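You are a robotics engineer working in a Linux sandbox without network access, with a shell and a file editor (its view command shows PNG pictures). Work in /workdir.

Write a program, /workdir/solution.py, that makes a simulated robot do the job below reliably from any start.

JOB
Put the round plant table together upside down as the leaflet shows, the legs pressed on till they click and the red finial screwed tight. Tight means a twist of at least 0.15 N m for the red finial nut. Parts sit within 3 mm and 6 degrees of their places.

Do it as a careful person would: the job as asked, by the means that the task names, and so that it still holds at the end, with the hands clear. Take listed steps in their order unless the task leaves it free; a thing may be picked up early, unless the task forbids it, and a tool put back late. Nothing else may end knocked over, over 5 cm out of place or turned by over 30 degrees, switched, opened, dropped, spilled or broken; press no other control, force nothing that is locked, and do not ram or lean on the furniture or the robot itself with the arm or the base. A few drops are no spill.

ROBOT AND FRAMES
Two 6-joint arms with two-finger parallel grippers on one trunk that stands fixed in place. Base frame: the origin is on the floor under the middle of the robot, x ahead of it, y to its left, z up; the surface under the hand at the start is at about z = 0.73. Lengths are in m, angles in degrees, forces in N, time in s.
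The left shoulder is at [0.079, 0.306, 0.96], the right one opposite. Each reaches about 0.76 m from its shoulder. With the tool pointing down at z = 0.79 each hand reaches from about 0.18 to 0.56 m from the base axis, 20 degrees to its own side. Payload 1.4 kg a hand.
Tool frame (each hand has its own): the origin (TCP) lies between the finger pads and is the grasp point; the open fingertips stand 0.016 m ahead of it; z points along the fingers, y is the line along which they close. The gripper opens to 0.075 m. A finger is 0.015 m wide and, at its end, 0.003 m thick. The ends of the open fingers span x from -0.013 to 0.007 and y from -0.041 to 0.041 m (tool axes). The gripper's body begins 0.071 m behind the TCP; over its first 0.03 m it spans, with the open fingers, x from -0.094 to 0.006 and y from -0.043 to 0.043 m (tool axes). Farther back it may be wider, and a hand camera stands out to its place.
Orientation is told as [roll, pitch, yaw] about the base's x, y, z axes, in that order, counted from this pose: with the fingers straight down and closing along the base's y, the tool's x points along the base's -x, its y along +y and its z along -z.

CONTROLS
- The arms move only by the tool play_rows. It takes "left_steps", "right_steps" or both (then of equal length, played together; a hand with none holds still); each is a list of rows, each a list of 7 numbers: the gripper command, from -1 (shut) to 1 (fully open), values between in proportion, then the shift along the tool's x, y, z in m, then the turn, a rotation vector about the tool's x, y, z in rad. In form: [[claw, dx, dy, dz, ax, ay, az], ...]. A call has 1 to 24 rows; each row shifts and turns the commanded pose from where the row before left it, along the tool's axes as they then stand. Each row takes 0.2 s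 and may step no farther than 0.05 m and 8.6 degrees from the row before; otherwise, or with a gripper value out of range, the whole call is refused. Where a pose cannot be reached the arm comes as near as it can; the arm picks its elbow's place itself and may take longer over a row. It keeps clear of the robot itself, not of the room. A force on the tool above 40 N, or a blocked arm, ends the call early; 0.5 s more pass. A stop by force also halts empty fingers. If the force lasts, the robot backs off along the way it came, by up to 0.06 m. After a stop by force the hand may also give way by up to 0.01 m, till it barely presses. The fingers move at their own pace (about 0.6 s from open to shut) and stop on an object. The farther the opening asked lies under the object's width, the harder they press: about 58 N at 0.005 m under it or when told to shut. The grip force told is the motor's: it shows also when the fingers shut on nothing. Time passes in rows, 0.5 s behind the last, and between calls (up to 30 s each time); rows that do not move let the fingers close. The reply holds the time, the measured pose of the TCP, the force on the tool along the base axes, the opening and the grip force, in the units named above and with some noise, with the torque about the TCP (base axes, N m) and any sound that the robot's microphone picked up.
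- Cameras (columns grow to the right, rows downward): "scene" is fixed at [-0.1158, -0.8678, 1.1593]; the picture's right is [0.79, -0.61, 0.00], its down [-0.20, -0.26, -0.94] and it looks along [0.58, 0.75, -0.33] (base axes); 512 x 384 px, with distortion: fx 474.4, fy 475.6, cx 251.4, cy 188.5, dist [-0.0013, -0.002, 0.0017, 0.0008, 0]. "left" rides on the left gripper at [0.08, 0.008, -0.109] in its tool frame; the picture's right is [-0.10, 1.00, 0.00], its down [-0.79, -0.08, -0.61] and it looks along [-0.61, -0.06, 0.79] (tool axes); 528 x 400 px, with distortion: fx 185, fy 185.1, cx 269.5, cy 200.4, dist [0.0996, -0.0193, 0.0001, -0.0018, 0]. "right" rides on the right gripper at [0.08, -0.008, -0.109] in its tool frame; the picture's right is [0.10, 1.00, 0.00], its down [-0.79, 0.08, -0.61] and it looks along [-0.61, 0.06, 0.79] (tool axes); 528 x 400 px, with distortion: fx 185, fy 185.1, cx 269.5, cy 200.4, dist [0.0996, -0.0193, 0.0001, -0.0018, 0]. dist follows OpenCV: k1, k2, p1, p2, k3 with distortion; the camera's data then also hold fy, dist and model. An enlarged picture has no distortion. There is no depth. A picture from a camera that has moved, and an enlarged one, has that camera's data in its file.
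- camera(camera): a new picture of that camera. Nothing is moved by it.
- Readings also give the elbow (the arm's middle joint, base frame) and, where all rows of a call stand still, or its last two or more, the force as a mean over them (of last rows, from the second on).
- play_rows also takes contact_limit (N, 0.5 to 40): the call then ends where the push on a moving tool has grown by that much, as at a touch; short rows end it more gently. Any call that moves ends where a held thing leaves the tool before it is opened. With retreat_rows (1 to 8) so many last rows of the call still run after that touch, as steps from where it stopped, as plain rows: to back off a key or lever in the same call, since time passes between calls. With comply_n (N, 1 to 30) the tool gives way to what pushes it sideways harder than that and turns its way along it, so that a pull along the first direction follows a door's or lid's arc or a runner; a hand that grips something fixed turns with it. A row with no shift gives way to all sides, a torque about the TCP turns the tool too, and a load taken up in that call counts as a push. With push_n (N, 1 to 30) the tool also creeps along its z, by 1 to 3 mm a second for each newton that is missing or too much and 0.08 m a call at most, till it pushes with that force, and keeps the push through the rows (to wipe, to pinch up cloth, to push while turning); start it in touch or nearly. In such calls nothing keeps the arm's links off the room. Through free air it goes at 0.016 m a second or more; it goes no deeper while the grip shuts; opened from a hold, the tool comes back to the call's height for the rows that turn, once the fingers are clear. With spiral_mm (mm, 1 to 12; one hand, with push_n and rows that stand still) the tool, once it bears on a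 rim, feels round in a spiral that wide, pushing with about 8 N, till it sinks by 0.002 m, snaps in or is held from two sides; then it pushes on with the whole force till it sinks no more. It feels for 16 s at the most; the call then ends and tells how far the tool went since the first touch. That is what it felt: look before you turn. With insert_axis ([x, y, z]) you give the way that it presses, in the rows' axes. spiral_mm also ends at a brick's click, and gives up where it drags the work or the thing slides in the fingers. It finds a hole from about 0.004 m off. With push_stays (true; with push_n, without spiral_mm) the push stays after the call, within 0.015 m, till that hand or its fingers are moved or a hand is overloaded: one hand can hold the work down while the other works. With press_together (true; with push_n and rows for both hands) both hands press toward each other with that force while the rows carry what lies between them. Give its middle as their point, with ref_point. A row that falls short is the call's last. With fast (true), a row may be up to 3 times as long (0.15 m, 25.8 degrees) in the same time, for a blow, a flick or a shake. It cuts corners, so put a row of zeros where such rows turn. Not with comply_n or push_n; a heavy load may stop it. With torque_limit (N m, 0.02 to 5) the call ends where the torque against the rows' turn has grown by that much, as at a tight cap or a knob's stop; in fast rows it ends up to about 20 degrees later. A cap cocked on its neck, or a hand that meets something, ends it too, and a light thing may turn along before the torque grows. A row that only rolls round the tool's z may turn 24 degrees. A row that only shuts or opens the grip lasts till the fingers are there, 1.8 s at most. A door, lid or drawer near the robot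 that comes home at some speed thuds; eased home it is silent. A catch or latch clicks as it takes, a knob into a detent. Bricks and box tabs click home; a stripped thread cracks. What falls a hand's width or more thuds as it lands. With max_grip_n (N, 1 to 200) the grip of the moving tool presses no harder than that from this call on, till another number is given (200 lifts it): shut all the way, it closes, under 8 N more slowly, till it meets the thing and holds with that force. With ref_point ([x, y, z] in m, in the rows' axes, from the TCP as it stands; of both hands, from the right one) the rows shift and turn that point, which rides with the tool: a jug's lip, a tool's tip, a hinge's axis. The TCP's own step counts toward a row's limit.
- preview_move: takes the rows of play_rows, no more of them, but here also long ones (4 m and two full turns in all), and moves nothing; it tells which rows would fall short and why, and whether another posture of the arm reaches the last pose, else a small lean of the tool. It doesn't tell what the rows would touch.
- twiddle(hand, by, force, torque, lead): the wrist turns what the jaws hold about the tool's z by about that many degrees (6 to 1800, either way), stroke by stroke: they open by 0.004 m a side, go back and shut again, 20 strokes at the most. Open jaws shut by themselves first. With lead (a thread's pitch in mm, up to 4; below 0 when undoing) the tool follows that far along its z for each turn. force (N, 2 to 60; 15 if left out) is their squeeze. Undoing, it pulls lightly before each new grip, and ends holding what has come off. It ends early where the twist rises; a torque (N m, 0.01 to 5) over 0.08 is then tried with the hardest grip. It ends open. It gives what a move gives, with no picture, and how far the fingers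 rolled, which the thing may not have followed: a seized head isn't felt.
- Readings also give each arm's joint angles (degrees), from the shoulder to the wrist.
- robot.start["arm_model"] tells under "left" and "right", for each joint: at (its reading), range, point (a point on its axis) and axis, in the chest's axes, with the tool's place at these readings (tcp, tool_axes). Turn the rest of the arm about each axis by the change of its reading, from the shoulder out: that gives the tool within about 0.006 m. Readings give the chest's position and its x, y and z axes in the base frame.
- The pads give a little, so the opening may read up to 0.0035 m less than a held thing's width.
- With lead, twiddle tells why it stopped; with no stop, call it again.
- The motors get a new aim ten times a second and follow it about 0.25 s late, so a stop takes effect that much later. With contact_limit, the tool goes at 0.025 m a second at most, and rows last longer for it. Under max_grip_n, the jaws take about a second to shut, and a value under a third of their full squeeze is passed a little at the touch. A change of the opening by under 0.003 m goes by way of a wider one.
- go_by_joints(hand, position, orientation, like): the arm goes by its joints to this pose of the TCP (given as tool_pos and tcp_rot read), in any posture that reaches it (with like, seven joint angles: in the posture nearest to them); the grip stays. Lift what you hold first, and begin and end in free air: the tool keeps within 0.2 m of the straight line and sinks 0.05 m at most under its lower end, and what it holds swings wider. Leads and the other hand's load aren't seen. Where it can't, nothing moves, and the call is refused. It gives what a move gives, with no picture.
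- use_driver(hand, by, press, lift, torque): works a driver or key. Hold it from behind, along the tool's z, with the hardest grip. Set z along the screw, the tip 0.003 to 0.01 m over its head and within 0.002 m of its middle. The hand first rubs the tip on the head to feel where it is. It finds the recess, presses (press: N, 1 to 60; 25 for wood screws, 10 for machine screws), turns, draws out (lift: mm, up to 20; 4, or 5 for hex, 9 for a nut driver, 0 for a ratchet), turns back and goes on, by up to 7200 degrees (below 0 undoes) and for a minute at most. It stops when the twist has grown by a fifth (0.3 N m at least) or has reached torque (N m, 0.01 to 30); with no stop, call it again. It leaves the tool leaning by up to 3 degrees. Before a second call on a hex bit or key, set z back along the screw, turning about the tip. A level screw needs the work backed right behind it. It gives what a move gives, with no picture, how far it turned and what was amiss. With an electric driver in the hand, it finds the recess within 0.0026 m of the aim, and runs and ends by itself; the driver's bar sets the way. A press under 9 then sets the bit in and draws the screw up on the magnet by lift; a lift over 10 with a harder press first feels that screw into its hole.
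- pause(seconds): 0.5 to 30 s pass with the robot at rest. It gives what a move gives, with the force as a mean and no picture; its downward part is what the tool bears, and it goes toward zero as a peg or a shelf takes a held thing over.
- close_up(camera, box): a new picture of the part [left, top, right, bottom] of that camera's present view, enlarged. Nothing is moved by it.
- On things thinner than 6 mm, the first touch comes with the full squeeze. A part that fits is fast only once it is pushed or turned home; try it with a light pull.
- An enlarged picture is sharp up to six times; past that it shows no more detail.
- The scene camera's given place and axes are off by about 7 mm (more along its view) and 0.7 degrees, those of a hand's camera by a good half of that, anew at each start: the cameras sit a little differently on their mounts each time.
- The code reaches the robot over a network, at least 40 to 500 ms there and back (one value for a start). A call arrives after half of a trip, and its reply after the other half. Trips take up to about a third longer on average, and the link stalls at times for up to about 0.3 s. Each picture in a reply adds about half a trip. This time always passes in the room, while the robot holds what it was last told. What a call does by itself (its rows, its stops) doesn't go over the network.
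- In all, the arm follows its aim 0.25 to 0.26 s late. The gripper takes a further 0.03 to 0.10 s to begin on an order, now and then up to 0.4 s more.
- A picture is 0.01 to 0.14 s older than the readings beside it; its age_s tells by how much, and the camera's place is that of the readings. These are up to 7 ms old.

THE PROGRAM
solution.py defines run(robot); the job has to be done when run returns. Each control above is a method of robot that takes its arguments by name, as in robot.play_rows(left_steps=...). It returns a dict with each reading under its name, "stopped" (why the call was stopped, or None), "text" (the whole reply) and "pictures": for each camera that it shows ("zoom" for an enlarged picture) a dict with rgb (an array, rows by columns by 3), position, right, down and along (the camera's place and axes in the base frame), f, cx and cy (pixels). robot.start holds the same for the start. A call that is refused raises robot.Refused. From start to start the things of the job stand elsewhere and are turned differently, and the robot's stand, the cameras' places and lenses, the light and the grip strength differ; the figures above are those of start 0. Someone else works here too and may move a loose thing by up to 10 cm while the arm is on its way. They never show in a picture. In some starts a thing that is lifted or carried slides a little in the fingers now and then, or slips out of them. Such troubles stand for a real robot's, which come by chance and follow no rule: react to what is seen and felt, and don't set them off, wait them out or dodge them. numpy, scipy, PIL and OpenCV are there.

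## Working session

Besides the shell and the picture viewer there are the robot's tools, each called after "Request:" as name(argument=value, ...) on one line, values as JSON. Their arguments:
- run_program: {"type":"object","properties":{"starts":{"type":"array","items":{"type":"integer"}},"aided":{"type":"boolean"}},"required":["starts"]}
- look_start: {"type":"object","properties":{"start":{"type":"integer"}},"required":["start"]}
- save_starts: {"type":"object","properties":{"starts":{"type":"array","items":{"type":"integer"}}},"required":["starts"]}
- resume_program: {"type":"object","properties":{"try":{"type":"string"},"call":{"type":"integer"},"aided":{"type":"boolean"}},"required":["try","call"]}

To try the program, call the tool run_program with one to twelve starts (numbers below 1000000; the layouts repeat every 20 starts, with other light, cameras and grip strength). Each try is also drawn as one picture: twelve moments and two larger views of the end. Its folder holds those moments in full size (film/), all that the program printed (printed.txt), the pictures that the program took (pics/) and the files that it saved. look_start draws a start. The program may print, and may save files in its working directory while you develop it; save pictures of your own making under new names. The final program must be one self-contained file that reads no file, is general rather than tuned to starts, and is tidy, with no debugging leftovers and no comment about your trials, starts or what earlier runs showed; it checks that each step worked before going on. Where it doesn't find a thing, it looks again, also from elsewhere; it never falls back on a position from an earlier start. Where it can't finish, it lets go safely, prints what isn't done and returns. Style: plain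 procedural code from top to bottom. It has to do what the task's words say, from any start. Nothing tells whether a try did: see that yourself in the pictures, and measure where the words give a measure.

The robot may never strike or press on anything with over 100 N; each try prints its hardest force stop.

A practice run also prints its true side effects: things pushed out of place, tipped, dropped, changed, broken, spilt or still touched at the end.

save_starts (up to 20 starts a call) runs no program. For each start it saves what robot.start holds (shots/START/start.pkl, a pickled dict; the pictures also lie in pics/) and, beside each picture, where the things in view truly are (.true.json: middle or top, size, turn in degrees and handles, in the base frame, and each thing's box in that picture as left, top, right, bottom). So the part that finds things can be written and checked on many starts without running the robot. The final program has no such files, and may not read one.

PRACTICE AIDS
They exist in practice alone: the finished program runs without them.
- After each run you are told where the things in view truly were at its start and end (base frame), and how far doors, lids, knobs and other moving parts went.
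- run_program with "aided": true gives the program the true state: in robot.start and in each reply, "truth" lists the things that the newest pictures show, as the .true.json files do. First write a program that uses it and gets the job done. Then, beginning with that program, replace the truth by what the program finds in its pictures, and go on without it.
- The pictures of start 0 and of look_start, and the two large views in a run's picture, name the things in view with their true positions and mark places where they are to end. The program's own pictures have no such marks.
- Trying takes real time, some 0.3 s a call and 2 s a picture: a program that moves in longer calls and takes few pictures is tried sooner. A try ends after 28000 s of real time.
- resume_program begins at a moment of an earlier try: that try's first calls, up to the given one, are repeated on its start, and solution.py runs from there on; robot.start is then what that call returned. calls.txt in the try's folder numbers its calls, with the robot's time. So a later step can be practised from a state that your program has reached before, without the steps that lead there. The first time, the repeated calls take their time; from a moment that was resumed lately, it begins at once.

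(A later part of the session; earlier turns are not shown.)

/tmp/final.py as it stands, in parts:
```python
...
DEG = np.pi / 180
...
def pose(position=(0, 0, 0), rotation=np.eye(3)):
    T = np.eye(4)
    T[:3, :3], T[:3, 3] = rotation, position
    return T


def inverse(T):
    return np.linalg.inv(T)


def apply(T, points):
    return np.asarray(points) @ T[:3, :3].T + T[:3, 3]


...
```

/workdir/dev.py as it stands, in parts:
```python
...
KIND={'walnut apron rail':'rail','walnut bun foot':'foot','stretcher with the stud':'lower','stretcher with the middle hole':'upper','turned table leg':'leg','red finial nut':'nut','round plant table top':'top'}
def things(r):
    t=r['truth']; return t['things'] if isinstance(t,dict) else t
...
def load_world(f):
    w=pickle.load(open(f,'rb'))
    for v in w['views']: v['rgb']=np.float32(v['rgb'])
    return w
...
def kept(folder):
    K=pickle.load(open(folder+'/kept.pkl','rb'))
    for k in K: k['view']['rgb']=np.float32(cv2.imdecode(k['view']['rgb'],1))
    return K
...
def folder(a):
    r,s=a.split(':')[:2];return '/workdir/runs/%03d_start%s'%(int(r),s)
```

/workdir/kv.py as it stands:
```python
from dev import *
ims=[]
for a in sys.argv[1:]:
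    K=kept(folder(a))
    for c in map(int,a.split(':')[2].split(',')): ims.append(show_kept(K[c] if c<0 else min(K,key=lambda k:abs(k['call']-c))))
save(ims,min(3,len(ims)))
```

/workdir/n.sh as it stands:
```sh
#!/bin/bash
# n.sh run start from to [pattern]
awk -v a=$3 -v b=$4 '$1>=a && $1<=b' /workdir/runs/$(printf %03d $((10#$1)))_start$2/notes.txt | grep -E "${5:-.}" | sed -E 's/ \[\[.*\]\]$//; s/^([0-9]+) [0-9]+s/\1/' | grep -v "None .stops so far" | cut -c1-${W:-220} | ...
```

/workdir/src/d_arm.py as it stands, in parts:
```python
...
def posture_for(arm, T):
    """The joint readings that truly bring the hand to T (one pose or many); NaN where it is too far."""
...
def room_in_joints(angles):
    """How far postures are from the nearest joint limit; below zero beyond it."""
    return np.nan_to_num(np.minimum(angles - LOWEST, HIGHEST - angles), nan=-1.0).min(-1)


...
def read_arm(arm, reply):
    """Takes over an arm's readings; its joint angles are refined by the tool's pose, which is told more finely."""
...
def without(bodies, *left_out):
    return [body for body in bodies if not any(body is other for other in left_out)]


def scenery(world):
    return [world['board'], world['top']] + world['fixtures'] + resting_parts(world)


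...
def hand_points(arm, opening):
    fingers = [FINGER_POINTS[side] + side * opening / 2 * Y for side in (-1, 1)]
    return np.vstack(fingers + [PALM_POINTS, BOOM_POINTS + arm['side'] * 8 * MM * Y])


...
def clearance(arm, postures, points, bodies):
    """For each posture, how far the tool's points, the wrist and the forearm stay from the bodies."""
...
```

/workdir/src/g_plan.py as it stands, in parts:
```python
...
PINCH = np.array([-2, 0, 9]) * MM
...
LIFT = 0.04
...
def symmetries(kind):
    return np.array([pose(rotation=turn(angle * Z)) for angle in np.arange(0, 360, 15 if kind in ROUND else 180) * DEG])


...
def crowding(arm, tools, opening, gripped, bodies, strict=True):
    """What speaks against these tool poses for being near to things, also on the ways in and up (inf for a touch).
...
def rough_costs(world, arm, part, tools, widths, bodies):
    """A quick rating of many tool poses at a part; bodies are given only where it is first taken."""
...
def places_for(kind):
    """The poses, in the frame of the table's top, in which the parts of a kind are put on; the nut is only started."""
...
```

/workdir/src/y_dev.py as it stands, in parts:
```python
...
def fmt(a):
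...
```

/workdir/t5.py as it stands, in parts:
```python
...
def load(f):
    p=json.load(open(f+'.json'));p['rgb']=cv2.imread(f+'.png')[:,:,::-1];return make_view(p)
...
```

Request:
run_program(starts=[200,201,202,203,204,205,206,207,208,209], aided=true)

```text
start 200: the program ran to its end; ended at 850 s after 576 calls; force stops 0; side effects: none; picture: runs/030_start200/film.png
truly, at the start (base frame, m): walnut apron rail middle [0.58, -0.478, 0.751], turned 172.0 degrees; walnut bun foot middle [0.243, -0.015, 0.744], turned 17.0 degrees; walnut apron rail middle [0.548, -0.317, 0.754], turned 30.0 degrees; walnut bun foot middle [0.46, 0.361, 0.74], turned 6.0 degrees; walnut apron rail middle [0.443, -0.358, 0.754], turned 175.0 degrees; walnut bun foot middle [0.423, 0.18, 0.749], turned 14.0 degrees; walnut apron rail middle [0.578, -0.417, 0.751], turned 21.0 degrees; walnut bun foot middle [0.594, 0.216, 0.74], turned 19.0 degrees; stretcher with the stud middle [0.37, -0.355, 0.756], turned -90.0 degrees; stretcher with the middle hole middle [0.305, -0.355, 0.753], turned -90.0 degrees; turned table leg middle [0.49, 0.265, 0.817], turned -90.0 degrees; turned table leg middle [0.49, 0.203, 0.817], turned -90.0 degrees; turned table leg middle [0.49, 0.141, 0.817], turned -90.0 degrees; turned table leg middle [0.49, 0.079, 0.817], turned -90.0 degrees; red finial nut middle [0.259, 0.264, 0.748], turned -81.0 degrees; round plant table top middle [0.405, -0.09, 0.755], turned -90.0 degrees
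truly, at the end (base frame, m): walnut apron rail middle [0.344, -0.089, 0.77], turned -90.0 degrees; walnut bun foot middle [0.464, -0.029, 0.912], turned -88.0 degrees; walnut apron rail middle [0.404, -0.029, 0.77], turned 0.0 degrees; walnut bun foot middle [0.344, -0.148, 0.912], turned 49.0 degrees; walnut apron rail middle [0.464, -0.089, 0.77], turned -91.0 degrees; walnut bun foot middle [0.464, -0.149, 0.912], turned -92.0 degrees; walnut apron rail middle [0.404, -0.149, 0.77], turned 0.0 degrees; walnut bun foot middle [0.344, -0.028, 0.912], turned -71.0 degrees; stretcher with the stud middle [0.404, -0.089, 0.9], turned 45.0 degrees; stretcher with the middle hole middle [0.404, -0.089, 0.896], turned -45.0 degrees; turned table leg middle [0.464, -0.149, 0.833], turned -59.0 degrees; turned table leg middle [0.344, -0.149, 0.833], turned -75.0 degrees; turned table leg middle [0.464, -0.029, 0.833], turned -60.0 degrees; turned table leg middle [0.344, -0.029, 0.833], turned -90.0 degrees; red finial nut middle [0.404, -0.089, 0.911], turned 69.0 degrees
Setback: no grip leads the nut to its place
Setback: the nut is not seen where it was
Setback: the fingers do not get down to the foot
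The table is put together.
calls 576 pics 149 real 1792 cpu 108 MB 282

start 201: the program ran to its end; ended at 815 s after 553 calls; force stops 0; side effects: none; picture: runs/030_start201/film.png
truly, at the start (base frame, m): walnut apron rail middle [0.351, -0.31, 0.754], turned -79.0 degrees; walnut bun foot middle [0.31, 0.12, 0.749], turned -29.0 degrees; walnut apron rail middle [0.416, -0.232, 0.754], turned -179.0 degrees; walnut bun foot middle [0.593, 0.262, 0.74], turned -18.0 degrees; walnut apron rail middle [0.212, -0.33, 0.745], turned -142.0 degrees; walnut bun foot middle [0.199, 0.0, 0.74], turned 145.0 degrees; walnut apron rail middle [0.548, -0.519, 0.745], turned 53.0 degrees; walnut bun foot middle [0.241, 0.127, 0.74], turned -46.0 degrees; stretcher with the stud middle [0.397, -0.401, 0.752], turned -89.0 degrees; stretcher with the middle hole middle [0.574, -0.276, 0.736], turned 94.0 degrees; turned table leg middle [0.49, 0.265, 0.817], turned -90.0 degrees; turned table leg middle [0.49, 0.203, 0.817], turned -90.0 degrees; turned table leg middle [0.49, 0.141, 0.817], turned -90.0 degrees; turned table leg middle [0.49, 0.079, 0.817], turned -90.0 degrees; red finial nut middle [0.33, 0.271, 0.748], turned 28.0 degrees; round plant table top middle [0.405, -0.09, 0.755], turned -90.0 degrees
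truly, at the end (base frame, m): walnut apron rail middle [0.403, -0.03, 0.77], turned -178.0 degrees; walnut bun foot middle [0.345, -0.152, 0.912], turned 48.0 degrees; walnut apron rail middle [0.406, -0.151, 0.77], turned -179.0 degrees; walnut bun foot middle [0.343, -0.032, 0.912], turned -70.0 degrees; walnut apron rail middle [0.464, -0.089, 0.77], turned -89.0 degrees; walnut bun foot middle [0.463, -0.029, 0.912], turned 172.0 degrees; walnut apron rail middle [0.344, -0.091, 0.77], turned -89.0 degrees; walnut bun foot middle [0.465, -0.149, 0.912], turned -134.0 degrees; stretcher with the stud middle [0.404, -0.09, 0.9], turned 46.0 degrees; stretcher with the middle hole middle [0.404, -0.09, 0.896], turned 136.0 degrees; turned table leg middle [0.465, -0.149, 0.833], turned -164.0 degrees; turned table leg middle [0.345, -0.151, 0.833], turned 151.0 degrees; turned table leg middle [0.463, -0.029, 0.833], turned 151.0 degrees; turned table leg middle [0.343, -0.032, 0.833], turned -89.0 degrees; red finial nut middle [0.404, -0.09, 0.911], turned 31.0 degrees
The table is put together.
calls 553 pics 137 real 1688 cpu 95 MB 248

start 202: the program ran to its end; ended at 910 s after 577 calls; force stops 0; side effects: none; picture: runs/030_start202/film.png
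truly, at the start (base frame, m): walnut apron rail middle [0.415, -0.531, 0.736], turned -23.0 degrees; walnut bun foot middle [0.297, 0.374, 0.74], turned 74.0 degrees; walnut apron rail middle [0.396, -0.407, 0.754], turned 90.0 degrees; walnut bun foot middle [0.572, 0.289, 0.74], turned 46.0 degrees; walnut apron rail middle [0.256, -0.187, 0.754], turned 95.0 degrees; walnut bun foot middle [0.213, -0.106, 0.74], turned 38.0 degrees; walnut apron rail middle [0.452, -0.354, 0.754], turned 125.0 degrees; walnut bun foot middle [0.569, 0.109, 0.743], turned -67.0 degrees; stretcher with the stud middle [0.48, -0.263, 0.752], turned -4.0 degrees; stretcher with the middle hole middle [0.306, -0.318, 0.745], turned -179.0 degrees; turned table leg middle [0.49, 0.265, 0.817], turned -90.0 degrees; turned table leg middle [0.49, 0.203, 0.817], turned -90.0 degrees; turned table leg middle [0.49, 0.141, 0.817], turned -90.0 degrees; turned table leg middle [0.49, 0.079, 0.817], turned -90.0 degrees; red finial nut middle [0.566, 0.054, 0.743], turned -174.0 degrees; round plant table top middle [0.405, -0.09, 0.755], turned -90.0 degrees
truly, at the end (base frame, m): walnut apron rail middle [0.344, -0.091, 0.77], turned -91.0 degrees; walnut bun foot middle [0.464, -0.151, 0.912], turned 71.0 degrees; walnut apron rail middle [0.405, -0.031, 0.77], turned 180.0 degrees; walnut bun foot middle [0.344, -0.15, 0.912], turned 16.0 degrees; walnut apron rail middle [0.464, -0.091, 0.77], turned 90.0 degrees; walnut bun foot middle [0.345, -0.03, 0.912], turned 136.0 degrees; walnut apron rail middle [0.404, -0.151, 0.77], turned 180.0 degrees; walnut bun foot middle [0.465, -0.031, 0.912], turned -143.0 degrees; stretcher with the stud middle [0.404, -0.091, 0.9], turned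 44.0 degrees; stretcher with the middle hole middle [0.405, -0.091, 0.896], turned -46.0 degrees; turned table leg middle [0.464, -0.151, 0.833], turned -60.0 degrees; turned table leg middle [0.344, -0.15, 0.833], turned -45.0 degrees; turned table leg middle [0.465, -0.031, 0.833], turned -60.0 degrees; turned table leg middle [0.345, -0.03, 0.833], turned -90.0 degrees; red finial nut middle [0.404, -0.091, 0.911], turned 174.0 degrees
Setback: no clear way for the right arm
Setback: the foot is not seen where it was
The table is put together.
calls 577 pics 149 real 1711 cpu 134 MB 254

start 203: the program ran to its end; ended at 1134 s after 627 calls; force stops 0; side effects: none; picture: runs/030_start203/film.png
truly, at the start (base frame, m): walnut apron rail middle [0.579, -0.245, 0.745], turned -90.0 degrees; walnut bun foot middle [0.564, 0.217, 0.744], turned 25.0 degrees; walnut apron rail middle [0.529, -0.516, 0.736], turned 16.0 degrees; walnut bun foot middle [0.536, 0.161, 0.749], turned 0.0 degrees; walnut apron rail middle [0.576, -0.425, 0.736], turned -93.0 degrees; walnut bun foot middle [0.313, 0.076, 0.749], turned 53.0 degrees; walnut apron rail middle [0.363, -0.247, 0.754], turned 10.0 degrees; walnut bun foot middle [0.443, 0.203, 0.749], turned -171.0 degrees; stretcher with the stud middle [0.206, -0.263, 0.739], turned 88.0 degrees; stretcher with the middle hole middle [0.353, -0.396, 0.746], turned -124.0 degrees; turned table leg middle [0.49, 0.265, 0.817], turned -90.0 degrees; turned table leg middle [0.49, 0.203, 0.817], turned -90.0 degrees; turned table leg middle [0.49, 0.141, 0.817], turned -90.0 degrees; turned table leg middle [0.49, 0.079, 0.817], turned -90.0 degrees; red finial nut middle [0.352, 0.368, 0.739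], turned 99.0 degrees; round plant table top middle [0.405, -0.09, 0.755], turned -90.0 degrees
truly, at the end (base frame, m): walnut apron rail middle [0.404, -0.15, 0.77], turned 0.0 degrees; walnut bun foot middle [0.344, -0.03, 0.912], turned -30.0 degrees; walnut apron rail middle [0.405, -0.03, 0.77], turned 0.0 degrees; walnut bun foot middle [0.464, -0.03, 0.912], turned 59.0 degrees; walnut apron rail middle [0.344, -0.09, 0.77], turned 89.0 degrees; walnut bun foot middle [0.464, -0.151, 0.912], turned -133.0 degrees; walnut apron rail middle [0.464, -0.091, 0.77], turned 90.0 degrees; walnut bun foot middle [0.344, -0.15, 0.912], turned -96.0 degrees; stretcher with the stud middle [0.404, -0.09, 0.9], turned 44.0 degrees; stretcher with the middle hole middle [0.405, -0.09, 0.896], turned -45.0 degrees; turned table leg middle [0.464, -0.15, 0.833], turned -72.0 degrees; turned table leg middle [0.344, -0.15, 0.833], turned -60.0 degrees; turned table leg middle [0.464, -0.03, 0.833], turned 149.0 degrees; turned table leg middle [0.344, -0.03, 0.833], turned -90.0 degrees; red finial nut middle [0.404, -0.09, 0.911], turned 119.0 degrees; yellow cloth middle [0.56, 0.429, 0.746], its own corners [[0.547, 0.525, 0.731], [0.475, 0.428, 0.731], [0.547, 0.339, 0.738], [0.656, 0.505, 0.732]], 30% lying open
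Setback: the rail slipped out of the fingers
Setback: the right arm was out of reach
The table is put together.
calls 627 pics 154 real 1979 cpu 141 MB 240

start 204: the program ran to its end; ended at 878 s after 518 calls; force stops 0; side effects: none; picture: runs/030_start204/film.png
truly, at the start (base frame, m): walnut apron rail middle [0.548, -0.333, 0.754], turned -92.0 degrees; walnut bun foot middle [0.346, 0.133, 0.749], turned 8.0 degrees; walnut apron rail middle [0.486, -0.247, 0.754], turned -163.0 degrees; walnut bun foot middle [0.582, 0.175, 0.74], turned 161.0 degrees; walnut apron rail middle [0.22, -0.239, 0.75], turned 18.0 degrees; walnut bun foot middle [0.498, 0.335, 0.74], turned 97.0 degrees; walnut apron rail middle [0.427, -0.481, 0.754], turned 114.0 degrees; walnut bun foot middle [0.258, 0.25, 0.749], turned 147.0 degrees; stretcher with the stud middle [0.37, -0.355, 0.756], turned -90.0 degrees; stretcher with the middle hole middle [0.309, -0.341, 0.753], turned 86.0 degrees; turned table leg middle [0.49, 0.265, 0.817], turned -90.0 degrees; turned table leg middle [0.49, 0.203, 0.817], turned -90.0 degrees; turned table leg middle [0.49, 0.141, 0.817], turned -90.0 degrees; turned table leg middle [0.49, 0.079, 0.817], turned -90.0 degrees; red finial nut middle [0.233, -0.024, 0.739], turned -3.0 degrees; round plant table top middle [0.405, -0.09, 0.755], turned -90.0 degrees
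truly, at the end (base frame, m): walnut apron rail middle [0.344, -0.089, 0.77], turned -91.0 degrees; walnut bun foot middle [0.344, -0.148, 0.912], turned 144.0 degrees; walnut apron rail middle [0.404, -0.149, 0.77], turned -180.0 degrees; walnut bun foot middle [0.344, -0.028, 0.912], turned 162.0 degrees; walnut apron rail middle [0.464, -0.089, 0.77], turned 90.0 degrees; walnut bun foot middle [0.464, -0.028, 0.912], turned 158.0 degrees; walnut apron rail middle [0.404, -0.029, 0.77], turned -180.0 degrees; walnut bun foot middle [0.464, -0.148, 0.912], turned -2.0 degrees; stretcher with the stud middle [0.405, -0.088, 0.9], turned -135.0 degrees; stretcher with the middle hole middle [0.405, -0.088, 0.896], turned 135.0 degrees; turned table leg middle [0.464, -0.148, 0.833], turned -60.0 degrees; turned table leg middle [0.344, -0.148, 0.833], turned -90.0 degrees; turned table leg middle [0.464, -0.028, 0.833], turned 149.0 degrees; turned table leg middle [0.344, -0.028, 0.833], turned -90.0 degrees; red finial nut middle [0.405, -0.088, 0.911], turned -132.0 degrees
The table is put together.
calls 518 pics 124 real 1698 cpu 76 MB 264

start 205: the program ran to its end; ended at 1338 s after 804 calls; force stops 0; side effects: none; picture: runs/030_start205/film.png
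truly, at the start (base frame, m): walnut apron rail middle [0.316, -0.319, 0.736], turned -77.0 degrees; walnut bun foot middle [0.45, 0.151, 0.749], turned 176.0 degrees; walnut apron rail middle [0.625, -0.477, 0.754], turned 47.0 degrees; walnut bun foot middle [0.468, 0.353, 0.74], turned -105.0 degrees; walnut apron rail middle [0.682, -0.332, 0.736], turned 77.0 degrees; walnut bun foot middle [0.529, 0.117, 0.749], turned 118.0 degrees; walnut apron rail middle [0.517, -0.268, 0.754], turned -108.0 degrees; walnut bun foot middle [0.673, 0.018, 0.74], turned -103.0 degrees; stretcher with the stud middle [0.47, -0.355, 0.756], turned -90.0 degrees; stretcher with the middle hole middle [0.405, -0.355, 0.753], turned -90.0 degrees; turned table leg middle [0.59, 0.265, 0.817], turned -90.0 degrees; turned table leg middle [0.59, 0.203, 0.817], turned -90.0 degrees; turned table leg middle [0.59, 0.141, 0.817], turned -90.0 degrees; turned table leg middle [0.59, 0.079, 0.817], turned -90.0 degrees; red finial nut middle [0.318, 0.092, 0.739], turned 46.0 degrees; round plant table top middle [0.505, -0.09, 0.755], turned -90.0 degrees
truly, at the end (base frame, m): walnut apron rail middle [0.564, -0.093, 0.77], turned 87.0 degrees; walnut bun foot middle [0.566, -0.033, 0.912], turned 158.0 degrees; walnut apron rail middle [0.502, -0.151, 0.77], turned -2.0 degrees; walnut bun foot middle [0.562, -0.153, 0.912], turned 12.0 degrees; walnut apron rail middle [0.444, -0.089, 0.77], turned -92.0 degrees; walnut bun foot middle [0.442, -0.149, 0.912], turned 131.0 degrees; walnut apron rail middle [0.506, -0.031, 0.77], turned 178.0 degrees; walnut bun foot middle [0.446, -0.029, 0.912], turned -105.0 degrees; stretcher with the stud middle [0.504, -0.091, 0.9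], turned 43.0 degrees; stretcher with the middle hole middle [0.504, -0.091, 0.896], turned 133.0 degrees; turned table leg middle [0.562, -0.153, 0.833], turned -167.0 degrees; turned table leg middle [0.566, -0.033, 0.833], turned 163.0 degrees; turned table leg middle [0.442, -0.149, 0.833], turned -77.0 degrees; turned table leg middle [0.446, -0.029, 0.833], turned -92.0 degrees; red finial nut middle [0.504, -0.091, 0.911], turned 84.0 degrees
Setback: the fingers missed the rail
Setback: the fingers do not get down to the rail
The table is put together.
calls 804 pics 176 real 2369 cpu 173 MB 276

start 206: the program ran to its end; ended at 383 s after 209 calls; force stops 0; side effects: none; picture: runs/030_start206/film.png
truly, at the start (base frame, m): walnut apron rail middle [0.477, -0.279, 0.754], turned 99.0 degrees; walnut bun foot middle [0.577, 0.082, 0.74], turned -112.0 degrees; walnut apron rail middle [0.582, -0.457, 0.751], turned 12.0 degrees; walnut bun foot middle [0.543, 0.256, 0.749], turned 15.0 degrees; walnut apron rail middle [0.58, -0.241, 0.745], turned 103.0 degrees; walnut bun foot middle [0.404, 0.18, 0.749], turned 0.0 degrees; walnut apron rail middle [0.482, -0.387, 0.754], turned 5.0 degrees; walnut bun foot middle [0.203, 0.071, 0.74], turned -143.0 degrees; stretcher with the stud middle [0.37, -0.355, 0.756], turned -90.0 degrees; stretcher with the middle hole middle [0.305, -0.355, 0.753], turned -90.0 degrees; turned table leg middle [0.49, 0.265, 0.817], turned -90.0 degrees; turned table leg middle [0.49, 0.203, 0.817], turned -90.0 degrees; turned table leg middle [0.49, 0.141, 0.817], turned -90.0 degrees; turned table leg middle [0.49, 0.079, 0.817], turned -90.0 degrees; red finial nut middle [0.29, 0.283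, 0.748], turned -97.0 degrees; round plant table top middle [0.405, -0.09, 0.755], turned -90.0 degrees
truly, at the end (base frame, m): walnut apron rail middle [0.465, -0.09, 0.77], turned 90.0 degrees; walnut bun foot middle [0.577, 0.082, 0.74], turned -112.0 degrees; walnut apron rail middle [0.345, -0.09, 0.77], turned 90.0 degrees; walnut apron rail middle [0.405, -0.15, 0.77], turned 0.0 degrees; walnut bun foot middle [0.404, 0.18, 0.749], turned 0.0 degrees; walnut apron rail middle [0.405, -0.03, 0.77], turned 0.0 degrees; stretcher with the stud middle [0.37, -0.355, 0.756], turned -90.0 degrees; stretcher with the middle hole middle [0.305, -0.355, 0.753], turned -90.0 degrees; turned table leg middle [0.465, -0.15, 0.833], turned -59.0 degrees; turned table leg middle [0.345, -0.15, 0.833], turned 151.0 degrees; turned table leg middle [0.465, -0.03, 0.833], turned 150.0 degrees; turned table leg middle [0.49, 0.079, 0.817], turned -90.0 degrees; red finial nut middle [0.29, 0.283, 0.748], turned -97.0 degrees
The rail is not in its place.
Setback: no grip leads the rail to its place
Setback: no grip leads the rail to its place
Setback: no grip leads the rail to its place
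Setback: no grip leads the rail to its place
Setback: no grip leads the rail to its place
Setback: no grip leads the rail to its place
Not done: rail, leg, lower, upper, nut, tightening, foot, foot, foot, foot
calls 209 pics 66 real 1328 cpu 564 MB 272

start 207: the program ran to its end; ended at 754 s after 509 calls; force stops 0; side effects: none; picture: runs/030_start207/film.png
truly, at the start (base frame, m): walnut apron rail middle [0.22, 0.208, 0.75], turned 20.0 degrees; walnut bun foot middle [0.216, 0.482, 0.74], turned 172.0 degrees; walnut apron rail middle [0.444, -0.047, 0.753], turned 127.0 degrees; walnut bun foot middle [0.573, 0.531, 0.74], turned 18.0 degrees; walnut apron rail middle [0.458, 0.197, 0.754], turned 164.0 degrees; walnut bun foot middle [0.223, 0.388, 0.74], turned 37.0 degrees; walnut apron rail middle [0.686, -0.001, 0.745], turned 126.0 degrees; walnut bun foot middle [0.572, 0.364, 0.74], turned 18.0 degrees; stretcher with the stud middle [0.37, 0.095, 0.756], turned -90.0 degrees; stretcher with the middle hole middle [0.305, 0.095, 0.753], turned -90.0 degrees; turned table leg middle [0.49, 0.715, 0.817], turned -90.0 degrees; turned table leg middle [0.49, 0.653, 0.817], turned -90.0 degrees; turned table leg middle [0.49, 0.591, 0.817], turned -90.0 degrees; turned table leg middle [0.49, 0.529, 0.817], turned -90.0 degrees; red finial nut middle [0.277, 0.62, 0.748], turned -27.0 degrees; round plant table top middle [0.405, 0.36, 0.755], turned -90.0 degrees
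truly, at the end (base frame, m): walnut apron rail middle [0.464, 0.36, 0.77], turned 90.0 degrees; walnut bun foot middle [0.464, 0.299, 0.912], turned -174.0 degrees; walnut apron rail middle [0.344, 0.36, 0.77], turned -90.0 degrees; walnut bun foot middle [0.343, 0.3, 0.912], turned 62.0 degrees; walnut apron rail middle [0.405, 0.42, 0.77], turned 180.0 degrees; walnut bun foot middle [0.465, 0.419, 0.912], turned -114.0 degrees; walnut apron rail middle [0.404, 0.3, 0.77], turned 180.0 degrees; walnut bun foot middle [0.345, 0.42, 0.912], turned 135.0 degrees; stretcher with the stud middle [0.404, 0.36, 0.9], turned 44.0 degrees; stretcher with the middle hole middle [0.405, 0.36, 0.896], turned -45.0 degrees; turned table leg middle [0.344, 0.3, 0.833], turned -90.0 degrees; turned table leg middle [0.344, 0.42, 0.833], turned -90.0 degrees; turned table leg middle [0.464, 0.299, 0.833], turned -91.0 degrees; turned table leg middle [0.464, 0.419, 0.833], turned -90.0 degrees; red finial nut middle [0.404, 0.36, 0.911], turned -65.0 degrees; round plant table top middle [0.404, 0.36, 0.755], turned -90.0 degrees
Setback: the fingers do not get down to the rail
The table is put together.
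calls 509 pics 125 real 1524 cpu 88 MB 254

start 208: the program ran to its end; ended at 868 s after 553 calls; force stops 0; side effects: none; picture: runs/030_start208/film.png
truly, at the start (base frame, m): walnut apron rail middle [0.567, -0.496, 0.752], turned 123.0 degrees; walnut bun foot middle [0.366, 0.287, 0.749], turned -121.0 degrees; walnut apron rail middle [0.339, -0.407, 0.754], turned 90.0 degrees; walnut bun foot middle [0.361, 0.392, 0.74], turned 60.0 degrees; walnut apron rail middle [0.574, -0.367, 0.751], turned -11.0 degrees; walnut bun foot middle [0.259, 0.162, 0.749], turned -79.0 degrees; walnut apron rail middle [0.551, -0.332, 0.754], turned -180.0 degrees; walnut bun foot middle [0.334, 0.073, 0.749], turned 98.0 degrees; stretcher with the stud middle [0.37, -0.355, 0.756], turned -90.0 degrees; stretcher with the middle hole middle [0.305, -0.355, 0.753], turned -90.0 degrees; turned table leg middle [0.49, 0.265, 0.817], turned -90.0 degrees; turned table leg middle [0.49, 0.203, 0.817], turned -90.0 degrees; turned table leg middle [0.49, 0.141, 0.817], turned -90.0 degrees; turned table leg middle [0.49, 0.079, 0.817], turned -90.0 degrees; red finial nut middle [0.6, 0.221, 0.739], turned -141.0 degrees; round plant table top middle [0.405, -0.09, 0.755], turned -90.0 degrees
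truly, at the end (base frame, m): walnut apron rail middle [0.345, -0.091, 0.77], turned -90.0 degrees; walnut bun foot middle [0.346, -0.151, 0.912], turned -90.0 degrees; walnut apron rail middle [0.465, -0.091, 0.77], turned -90.0 degrees; walnut bun foot middle [0.466, -0.031, 0.912], turned 91.0 degrees; walnut apron rail middle [0.405, -0.151, 0.77], turned 1.0 degrees; walnut bun foot middle [0.465, -0.151, 0.912], turned -168.0 degrees; walnut apron rail middle [0.405, -0.031, 0.77], turned 180.0 degrees; walnut bun foot middle [0.345, -0.031, 0.912], turned 99.0 degrees; stretcher with the stud middle [0.405, -0.09, 0.9], turned 45.0 degrees; stretcher with the middle hole middle [0.405, -0.09, 0.896], turned -45.0 degrees; turned table leg middle [0.465, -0.151, 0.833], turned -72.0 degrees; turned table leg middle [0.345, -0.151, 0.833], turned -87.0 degrees; turned table leg middle [0.465, -0.031, 0.833], turned 149.0 degrees; turned table leg middle [0.345, -0.031, 0.833], turned -90.0 degrees; red finial nut middle [0.405, -0.09, 0.911], turned 141.0 degrees
Setback: the fingers do not get down to the nut
The table is put together.
calls 553 pics 135 real 1786 cpu 85 MB 284

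start 209: the program ran to its end; ended at 766 s after 477 calls; force stops 0; side effects: none; picture: runs/030_start209/film.png
truly, at the start (base frame, m): walnut apron rail middle [0.458, 0.103, 0.754], turned 137.0 degrees; walnut bun foot middle [0.316, 0.555, 0.749], turned -14.0 degrees; walnut apron rail middle [0.546, 0.155, 0.754], turned -89.0 degrees; walnut bun foot middle [0.578, 0.513, 0.74], turned -109.0 degrees; walnut apron rail middle [0.266, 0.095, 0.754], turned -95.0 degrees; walnut bun foot middle [0.433, 0.617, 0.749], turned -31.0 degrees; walnut apron rail middle [0.429, -0.039, 0.754], turned -84.0 degrees; walnut bun foot middle [0.28, 0.627, 0.749], turned 4.0 degrees; stretcher with the stud middle [0.219, 0.154, 0.739], turned -90.0 degrees; stretcher with the middle hole middle [0.567, -0.008, 0.746], turned -29.0 degrees; turned table leg middle [0.49, 0.715, 0.817], turned -90.0 degrees; turned table leg middle [0.49, 0.653, 0.817], turned -90.0 degrees; turned table leg middle [0.49, 0.591, 0.817], turned -90.0 degrees; turned table leg middle [0.49, 0.529, 0.817], turned -90.0 degrees; red finial nut middle [0.216, 0.58, 0.739], turned -140.0 degrees; round plant table top middle [0.405, 0.36, 0.755], turned -90.0 degrees
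truly, at the end (base frame, m): walnut apron rail middle [0.406, 0.42, 0.77], turned 179.0 degrees; walnut bun foot middle [0.465, 0.42, 0.912], turned -180.0 degrees; walnut apron rail middle [0.406, 0.3, 0.77], turned 0.0 degrees; walnut bun foot middle [0.345, 0.3, 0.912], turned -110.0 degrees; walnut apron rail middle [0.465, 0.36, 0.77], turned -90.0 degrees; walnut bun foot middle [0.345, 0.42, 0.912], turned -31.0 degrees; walnut apron rail middle [0.345, 0.36, 0.77], turned 90.0 degrees; walnut bun foot middle [0.465, 0.3, 0.912], turned -148.0 degrees; stretcher with the stud middle [0.405, 0.36, 0.9], turned 44.0 degrees; stretcher with the middle hole middle [0.406, 0.36, 0.896], turned -46.0 degrees; turned table leg middle [0.345, 0.3, 0.833], turned -90.0 degrees; turned table leg middle [0.345, 0.42, 0.833], turned -90.0 degrees; turned table leg middle [0.465, 0.3, 0.833], turned -91.0 degrees; turned table leg middle [0.465, 0.42, 0.833], turned -90.0 degrees; red finial nut middle [0.405, 0.36, 0.911], turned 136.0 degrees; round plant table top middle [0.405, 0.36, 0.755], turned -90.0 degrees
The table is put together.
calls 477 pics 125 real 1582 cpu 69 MB 253
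```

```bash
cd /workdir && export OMP_NUM_THREADS=1; ./n.sh 030 206 195 209 'locate|top|confirm'; python3 kv.py 030:206:-1,-2; for s in 200 202 203 205 207 208; do echo "-- $s"; grep -v "  home" runs/030_start$s/notes.txt | grep -v locate | grep -B4 SETBACK | sed -E 's/ \[\[.*\]\]$//; s/^([0-9]+) [0-9]+s/\1/' | cut -c1-190; done
```

```text
196 locate left [0.7 0.1 0.0|-0.03 -0.02 0.09] 0.878 373 0.296
196 top [-0.1 -0.1 0.0|-0.00 0.00 -0.03] [0.2 0.1 9.0|-0.00 0.00 0.22] 0.86 237
200 locate left [-0.2 0.2 -1.0|0.08 0.07 -0.00] 0.897 605 0.246
200 top [-0.0 -0.0 0.0|-0.00 0.00 -0.03] [0.2 0.1 9.0|-0.00 0.00 0.19] 0.892 399
208 locate left [0.4 -0.3 -0.4|-0.02 -0.05 -0.07] 0.889 783 0.27
208 top [-0.0 -0.0 0.0|-0.00 0.00 0.08] [0.2 0.1 9.0|-0.00 0.00 0.28] 0.88 542
208 confirm rail [(-0.4 -0.1 4.9) (-0.5 -0.1 4.9)] 0.885 0.916 0.412
208 confirm rail [(-0.1 -0.1 -0.5) (-0.1 -0.3 -0.4)] 0.848 0.823 0.989
-- 200
305 closed 23.8 57.8 [5.2 0.5 2.0|0.20 -0.91 0.07]
307 grip [-2.5 -0.2 -2.0|-1.52 -2.34 0.59] 0.924 [1.14] 40.6 23.8
307 grip purchase 101 False
310 grip [0.1 0.0 -0.1|-0.36 0.44 0.13] 0.921 [1.26] 43.3 23.7
315 SETBACK no grip leads the nut to its place
315 ===== nut <374.2 180.3 741.2 yaw 113.1 tilt 0.4>
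315 plan nut 2.31 4
319 forget nut <374.2 180.3 741.2 yaw 113.1 tilt 0.4> True
319 SETBACK the nut is not seen where it was
--
536 confirm foot [(-0.1 0.0 -0.2)] 0.817 0.819 0.927
536 ===== foot <596.9 213.9 733.8 yaw -0.3 tilt 0.8>
536 plan foot 2.24 4
539 examine foot <596.9 213.9 733.8 yaw -0.3 tilt 0.8> -> foot <596.7 215.2 729.2 yaw -0.2 tilt 0.3> True 0.925 64.7 0.909 0 1 0 [1.26 0.643]
548 SETBACK the fingers do not get down to the foot
-- 202
458 top [0.0 0.0 -0.0|-0.00 -0.00 -0.13] [-0.2 -0.0 9.0|-0.00 -0.00 -0.41] 0.824 608
458 final tight 0.238 2.07e+03 (0.2 0.1 -0.4) 0.924
458 ===== foot <213.4 -104.1 730.8 yaw 8.4 tilt 0.7>
458 plan foot 2.57 11
458 SETBACK no clear way for the right arm
--
542 ===== foot <213.4 -104.1 730.8 yaw 8.4 tilt 0.7>
542 plan foot 2.5 27
546 examine foot <213.4 -104.1 730.8 yaw 8.4 tilt 0.7> -> foot <213.3 -103.6 729.6 yaw 8.5 tilt 1.2> False 0.644 22.5 -0.325 0 0.756 0 [0.542 0.542 0.551 -0.101]
549 examine foot <213.4 -104.1 730.8 yaw 8.4 tilt 0.7> -> foot <213.3 -103.6 729.4 yaw 7.6 tilt 0.5> True 0.904 51.6 0.782 0 1 0 [1.21 0.555]
549 SETBACK the foot is not seen where it was
-- 203
68 grip purchase 33.8 False
68 plan rail 3.89 10
69 TEXT play_rows stopped in row 8 (right hand): the held thing left the tool; the commanded pose is now the measured one [stopped in row 8 (right hand): the held thing left the tool; the co
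71 forget rail <517.7 -501.7 738.7 yaw 16.3 tilt 89.9> True
71 SETBACK the rail slipped out of the fingers
--
171 grip purchase 92.2 True
171 plan rail 5.26 59
174 grip [-0.9 -0.0 1.1|0.47 1.27 0.39] 0.91 [1.15] 102 29.1
181 TEXT play_rows None [right hand out of reach, approached as far as the arm can: row 6 (row 6: the arm would meet the robot's body; short by 0.008 m and 0.0 degrees)]
183 SETBACK the right arm was out of reach
-- 205
168 plan rail 12.9 217
168 plan rail 7.31 28
171 examine rail <669.0 -332.1 736.6 yaw 76.5 tilt 90.2> -> rail <670.2 -331.4 736.1 yaw 77.2 tilt 89.3> True 0.901 153 0.743 0 0.977 1 [1.45 1.23]
178 closed 0 44 [15.0 1.2 11.5|-0.71 -4.53 0.58]
181 SETBACK the fingers missed the rail
--
181 plan rail 8.19 34
184 examine rail <670.2 -331.4 736.1 yaw 77.2 tilt 89.3> -> rail <688.1 -336.1 736.0 yaw 53.5 tilt 89.0> True 0.91 173 0.707 0 0.994 2 [0.181 0.181 0.356 0.688 1.69 1.69 1.11 0.571 0.581 1.7
184 plan rail 7.12 19
187 examine rail <688.1 -336.1 736.0 yaw 53.5 tilt 89.0> -> rail <688.0 -335.9 736.4 yaw 53.5 tilt 89.0> True 0.902 167 0.622 0 0.977 2 [1.66 1.19]
196 SETBACK the fingers do not get down to the rail
-- 207
104 ===== rail <681.6 3.5 727.1 yaw 125.9 tilt 1.3>
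104 plan rail 6.89 60
104 plan rail 6.03 48
108 examine rail <681.6 3.5 727.1 yaw 125.9 tilt 1.3> -> rail <677.8 4.9 733.0 yaw 126.2 tilt 2.3> True 0.898 110 0.744 0 1 0 [1.15 0.482]
118 SETBACK the fingers do not get down to the rail
-- 208
302 confirm upper [(-0.1 0.1 -0.1) (-0.2 -0.0 -0.3)] 0.893 0.893 0.947
302 ===== nut <598.0 222.1 734.6 yaw 0.1 tilt 0.6>
302 plan nut 2.21 2
307 examine nut <598.0 222.1 734.6 yaw 0.1 tilt 0.6> -> nut <597.5 223.8 730.0 yaw 0.2 tilt 0.1> True 0.926 60.2 0.967 0 1 0 [1.28 0.793]
318 SETBACK the fingers do not get down to the nut
```

View /workdir/v/m.png

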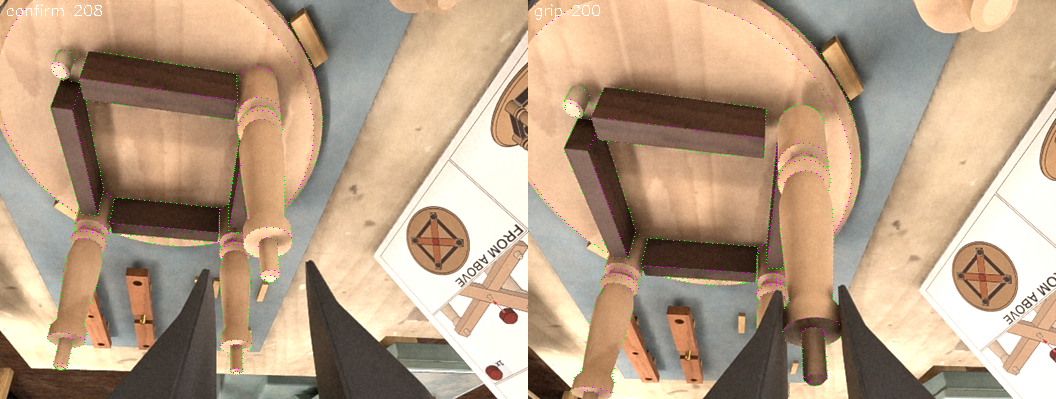

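```bash
cd /workdir && export OMP_NUM_THREADS=1; W=170 H=40 ./n.sh 030 200 290 330 '=====|plan|examine|home|closed|grip|SETB|find|forget|TEXT'; python3 kv.py 030:200:297,307,310; W=150 ./n.sh 030 200 539 548 'home|locate';  W=150 ./n.sh 030 208 307 318 'home|locate'; ls runs/030_start20[02]/world_*.pkl | sed 's/.*start//;s/world_//;s/.pkl//' | tr '\n' ' '
```

```text
290 grip [0.3 -0.0 -0.1|-0.08 0.48 -0.04] 0.9 [1.21] 134 22.9
294 ===== nut <261.5 264.9 741.3 yaw -0.1 tilt 0.7>
294 plan nut 2.43 2
299 examine nut <261.5 264.9 741.3 yaw -0.1 tilt 0.7> -> nut <261.7 263.3 738.1 yaw -0.7 tilt 0.7> True 0.925 60.1 0.966 0 1 0 [1.28 0.802]
300   home 0 (-0.3 1.3 2.9) 0.515
301   home 0 (-0.1 1.5 2.2) 1.36
302   home 1 (-0.2 0.8 2.2) 1.25
303   home 2 (-0.2 0.8 2.1) 1.24
304   home 3 (-0.1 0.8 2.1) 1.19
305 closed 23.8 57.8 [5.2 0.5 2.0|0.20 -0.91 0.07]
307 grip [-2.5 -0.2 -2.0|-1.52 -2.34 0.59] 0.924 [1.14] 40.6 23.8
307 grip purchase 101 False
310 grip [0.1 0.0 -0.1|-0.36 0.44 0.13] 0.921 [1.26] 43.3 23.7
311   home 0 (-0.8 0.5 1.2) 0.875
315 SETBACK no grip leads the nut to its place
315 ===== nut <374.2 180.3 741.2 yaw 113.1 tilt 0.4>
315 plan nut 2.31 4
319 forget nut <374.2 180.3 741.2 yaw 113.1 tilt 0.4> True
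319 SETBACK the nut is not seen where it was
322 find nut <375.5 235.5 737.2 yaw 0.1 tilt 0.5> False 0.638 24.9 -0.0684 0.0256 1 0
325 find nut <375.5 235.5 737.2 yaw 0.1 tilt 0.5> False 0.638 24.9 -0.0684 0.0256 1 0
327 find nut <376.4 278.6 738.6 yaw 0.0 tilt 0.1> False 0.494 16.3 -0.0263 0.0256 1 0
329 find nut <376.4 278.6 738.6 yaw 0.0 tilt 0.1> False 0.494 16.3 -0.0263 0.0256 1 0
539 locate left [-0.1 -0.3 -0.5|0.01 0.15 -0.05] 0.92 57.9 0.156
540   home 0 (1.3 4.6 1.8) 2.69
541   home 1 (-0.9 1.1 1.9) 0.508
542   home 0 (2.3 0.5 4.2) 2.51
543   home 1 (2.7 0.3 3.5) 2.21
544   home 2 (2.6 0.3 3.5) 2.21
545   home 3 (2.7 0.3 3.5) 2.21
307 locate left [-0.3 -0.5 -0.7|-0.05 0.10 -0.00] 0.923 53.5 0.167
308   home 0 (0.3 0.2 4.0) 1.23
309   home 1 (1.9 -0.1 4.4) 2.19
310   home 2 (1.6 -0.2 1.2) 1.23
311   home 3 (-2.6 0.2 0.1) 1.63
312   home 0 (-3.0 4.3 3.9) 3
313   home 1 (-3.1 3.9 3.0) 2.59
314   home 2 (-2.7 4.0 3.5) 2.74
315   home 3 (-2.9 3.9 3.3) 2.7
200/107 200/132 200/172 200/197 200/225 200/247 200/272 200/294 200/315 200/319 200/34 200/365 200/462 200/485 200/510 200/536 200/548 200/56 200/83 202/102 202/126 202/176 202/216 202/242 202/269 202/292 202/316 202/341 202/368 202/458 202/487 202/51 202/511 202/542 202/549 202/78 
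```

View /workdir/v/m.png

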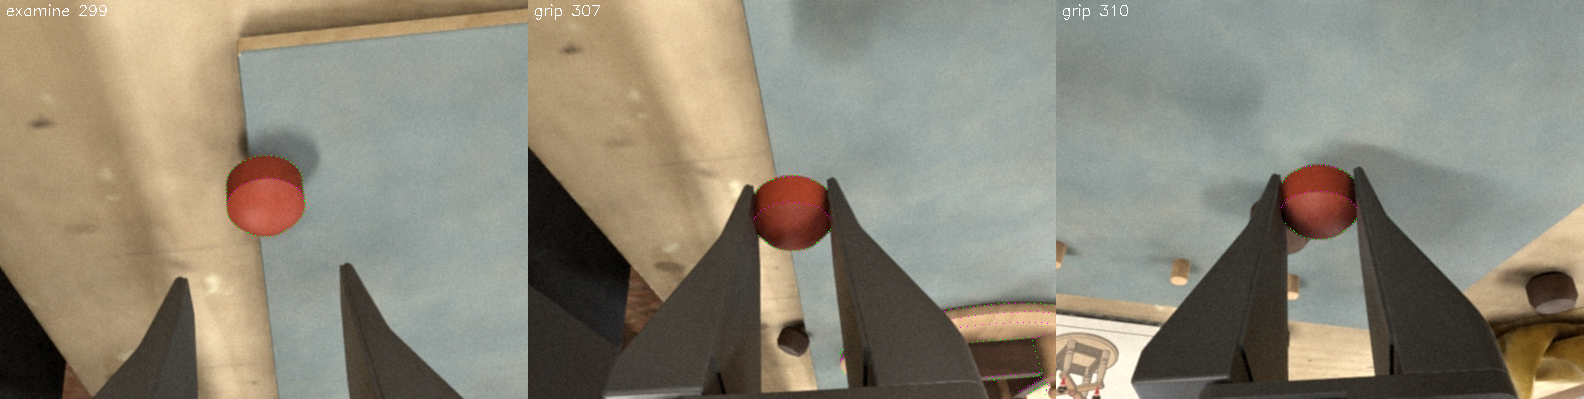

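```bash
cd /workdir && export OMP_NUM_THREADS=1; W=150 H=22 ./n.sh 030 200 328 366 '=====|plan|examine|closed|grip|SETB|find|forget|TEXT|search'; cat > t60.py <<'E'
from dev import *
f=folder('030:200');st,log=pickle.load(open(f+'/log.pkl','rb'))
for c in (307,310,313,314,315,318,319,322,335):
    r=log[c-1][2]
    if 'truth' in r: print(c,log[c-1][0],[(t['centre'],t.get('tilt')) for t in things(r) if KIND.get(t['name'])=='nut'])
w=load_world(f+'/world_294.pkl');k=[k for k in kept(f) if k['call']==307][0];arm=w['arms']['left'];read_arm(arm,log[305][2])
nut=[p for p in w['parts'] if p['kind']=='nut'][0];arm.update(held=nut,grip=inverse(k['hand'])@k['best']['T'])
print(fmt(arm['grip']),fmt(inverse(arm['grip'])),fmt(apply(inverse(arm['grip']),PINCH)))
goal=w['top']['T']@places_for('nut')[0];tools=goal@symmetries('nut')@inverse(arm['grip'])
c=rough_costs(w,arm,dict(nut,T=goal),tools,np.full(24,0.025),[]);print(c)
print(crowding(arm,tools[np.isfinite(c)],0.037,[dict(nut,T=goal)],without(scenery(w),nut),False))
print(clearance(arm,posture_for(arm,tools[np.isfinite(c)]),hand_points(arm,0.037),scenery(w))*1000)
print(room_in_joints(posture_for(arm,tools[np.isfinite(c)]))/DEG,room_in_joints(posture_for(arm,pose(LIFT*Z)@tools[np.isfinite(c)]))/DEG)
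E
python3 t60.py
```

```text
329 find nut <376.4 278.6 738.6 yaw 0.0 tilt 0.1> False 0.494 16.3 -0.0263 0.0256 1 0
329 search [nut]
331 find nut <376.4 278.6 738.6 yaw 0.0 tilt 0.1> False 0.494 16.3 -0.0263 0.0256 1 0
331 search [nut]
333 find nut <376.4 278.6 738.6 yaw 0.0 tilt 0.1> False 0.494 16.3 -0.0263 0.0256 1 0
333 search [nut]
335 find nut <376.4 278.6 738.6 yaw 0.0 tilt 0.1> False 0.494 16.3 -0.0263 0.0256 1 0
335 search [nut]
337 find nut <376.3 278.6 738.6 yaw 0.0 tilt 0.1> True 0.623 15.6 0.213 0 1 0
340 examine nut <376.3 278.6 738.6 yaw 0.0 tilt 0.1> -> nut <376.0 279.0 737.9 yaw -0.1 tilt 0.7> True 0.925 49 0.967 0 1 0 [1.29 0.72]
340 search []
340 ===== nut <376.0 279.0 737.9 yaw -0.1 tilt 0.7>
340 plan nut 2.63 2
344 examine nut <376.0 279.0 737.9 yaw -0.1 tilt 0.7> -> nut <375.5 277.1 738.6 yaw -0.3 tilt 0.5> True 0.925 60.1 0.967 0 1 0 [1.28 0.827]
347 closed 23.8 58.1 [-0.3 0.8 0.6|0.34 0.29 0.18]
349 grip [-0.9 -0.1 -0.2|-0.49 -0.51 0.20] 0.921 [1.24] 41.5 23.8
349 grip purchase 72 False
349 plan nut 1.26 1
354 grip [0.1 0.0 -0.1|0.24 0.10 -0.10] 0.866 [0.941 0.94 0.944 0.939 0.331 0.938] 39 23.8
365 ===== tighten
307 close_up [([0.264, 0.262, 0.791], 4)]
310 close_up [([0.37, 0.18, 0.775], 2)]
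313 play_rows [([0.37, 0.179, 0.751], 1)]
314 play_rows [([0.37, 0.179, 0.748], 0)]
315 play_rows [([0.37, 0.179, 0.748], 0)]
318 play_rows [([0.372, 0.226, 0.749], 0)]
319 camera [([0.372, 0.234, 0.748], 0)]
322 camera [([0.373, 0.278, 0.748], 0)]
335 camera [([0.373, 0.278, 0.748], 0)]
<-0.6 0.1 18.8 yaw 90.6 tilt 159.8> <0.4 7.0 17.4 yaw 90.6 tilt 159.8> (0.2 2.1 9.7)
[ inf 0.24 0.06 0.05 0.05 0.09 0.53  inf  inf  inf  inf  inf  inf  inf  inf  inf  inf  inf  inf  inf  inf  inf  inf  inf]
[inf inf inf inf inf inf]
[6.06 6.06 6.06 6.06 6.06 6.06]
[ 8.94 14.62 16.86 16.29 12.75  4.94] [-57.3  -57.3   -9.07 -57.3  -57.3  -57.3 ]
```

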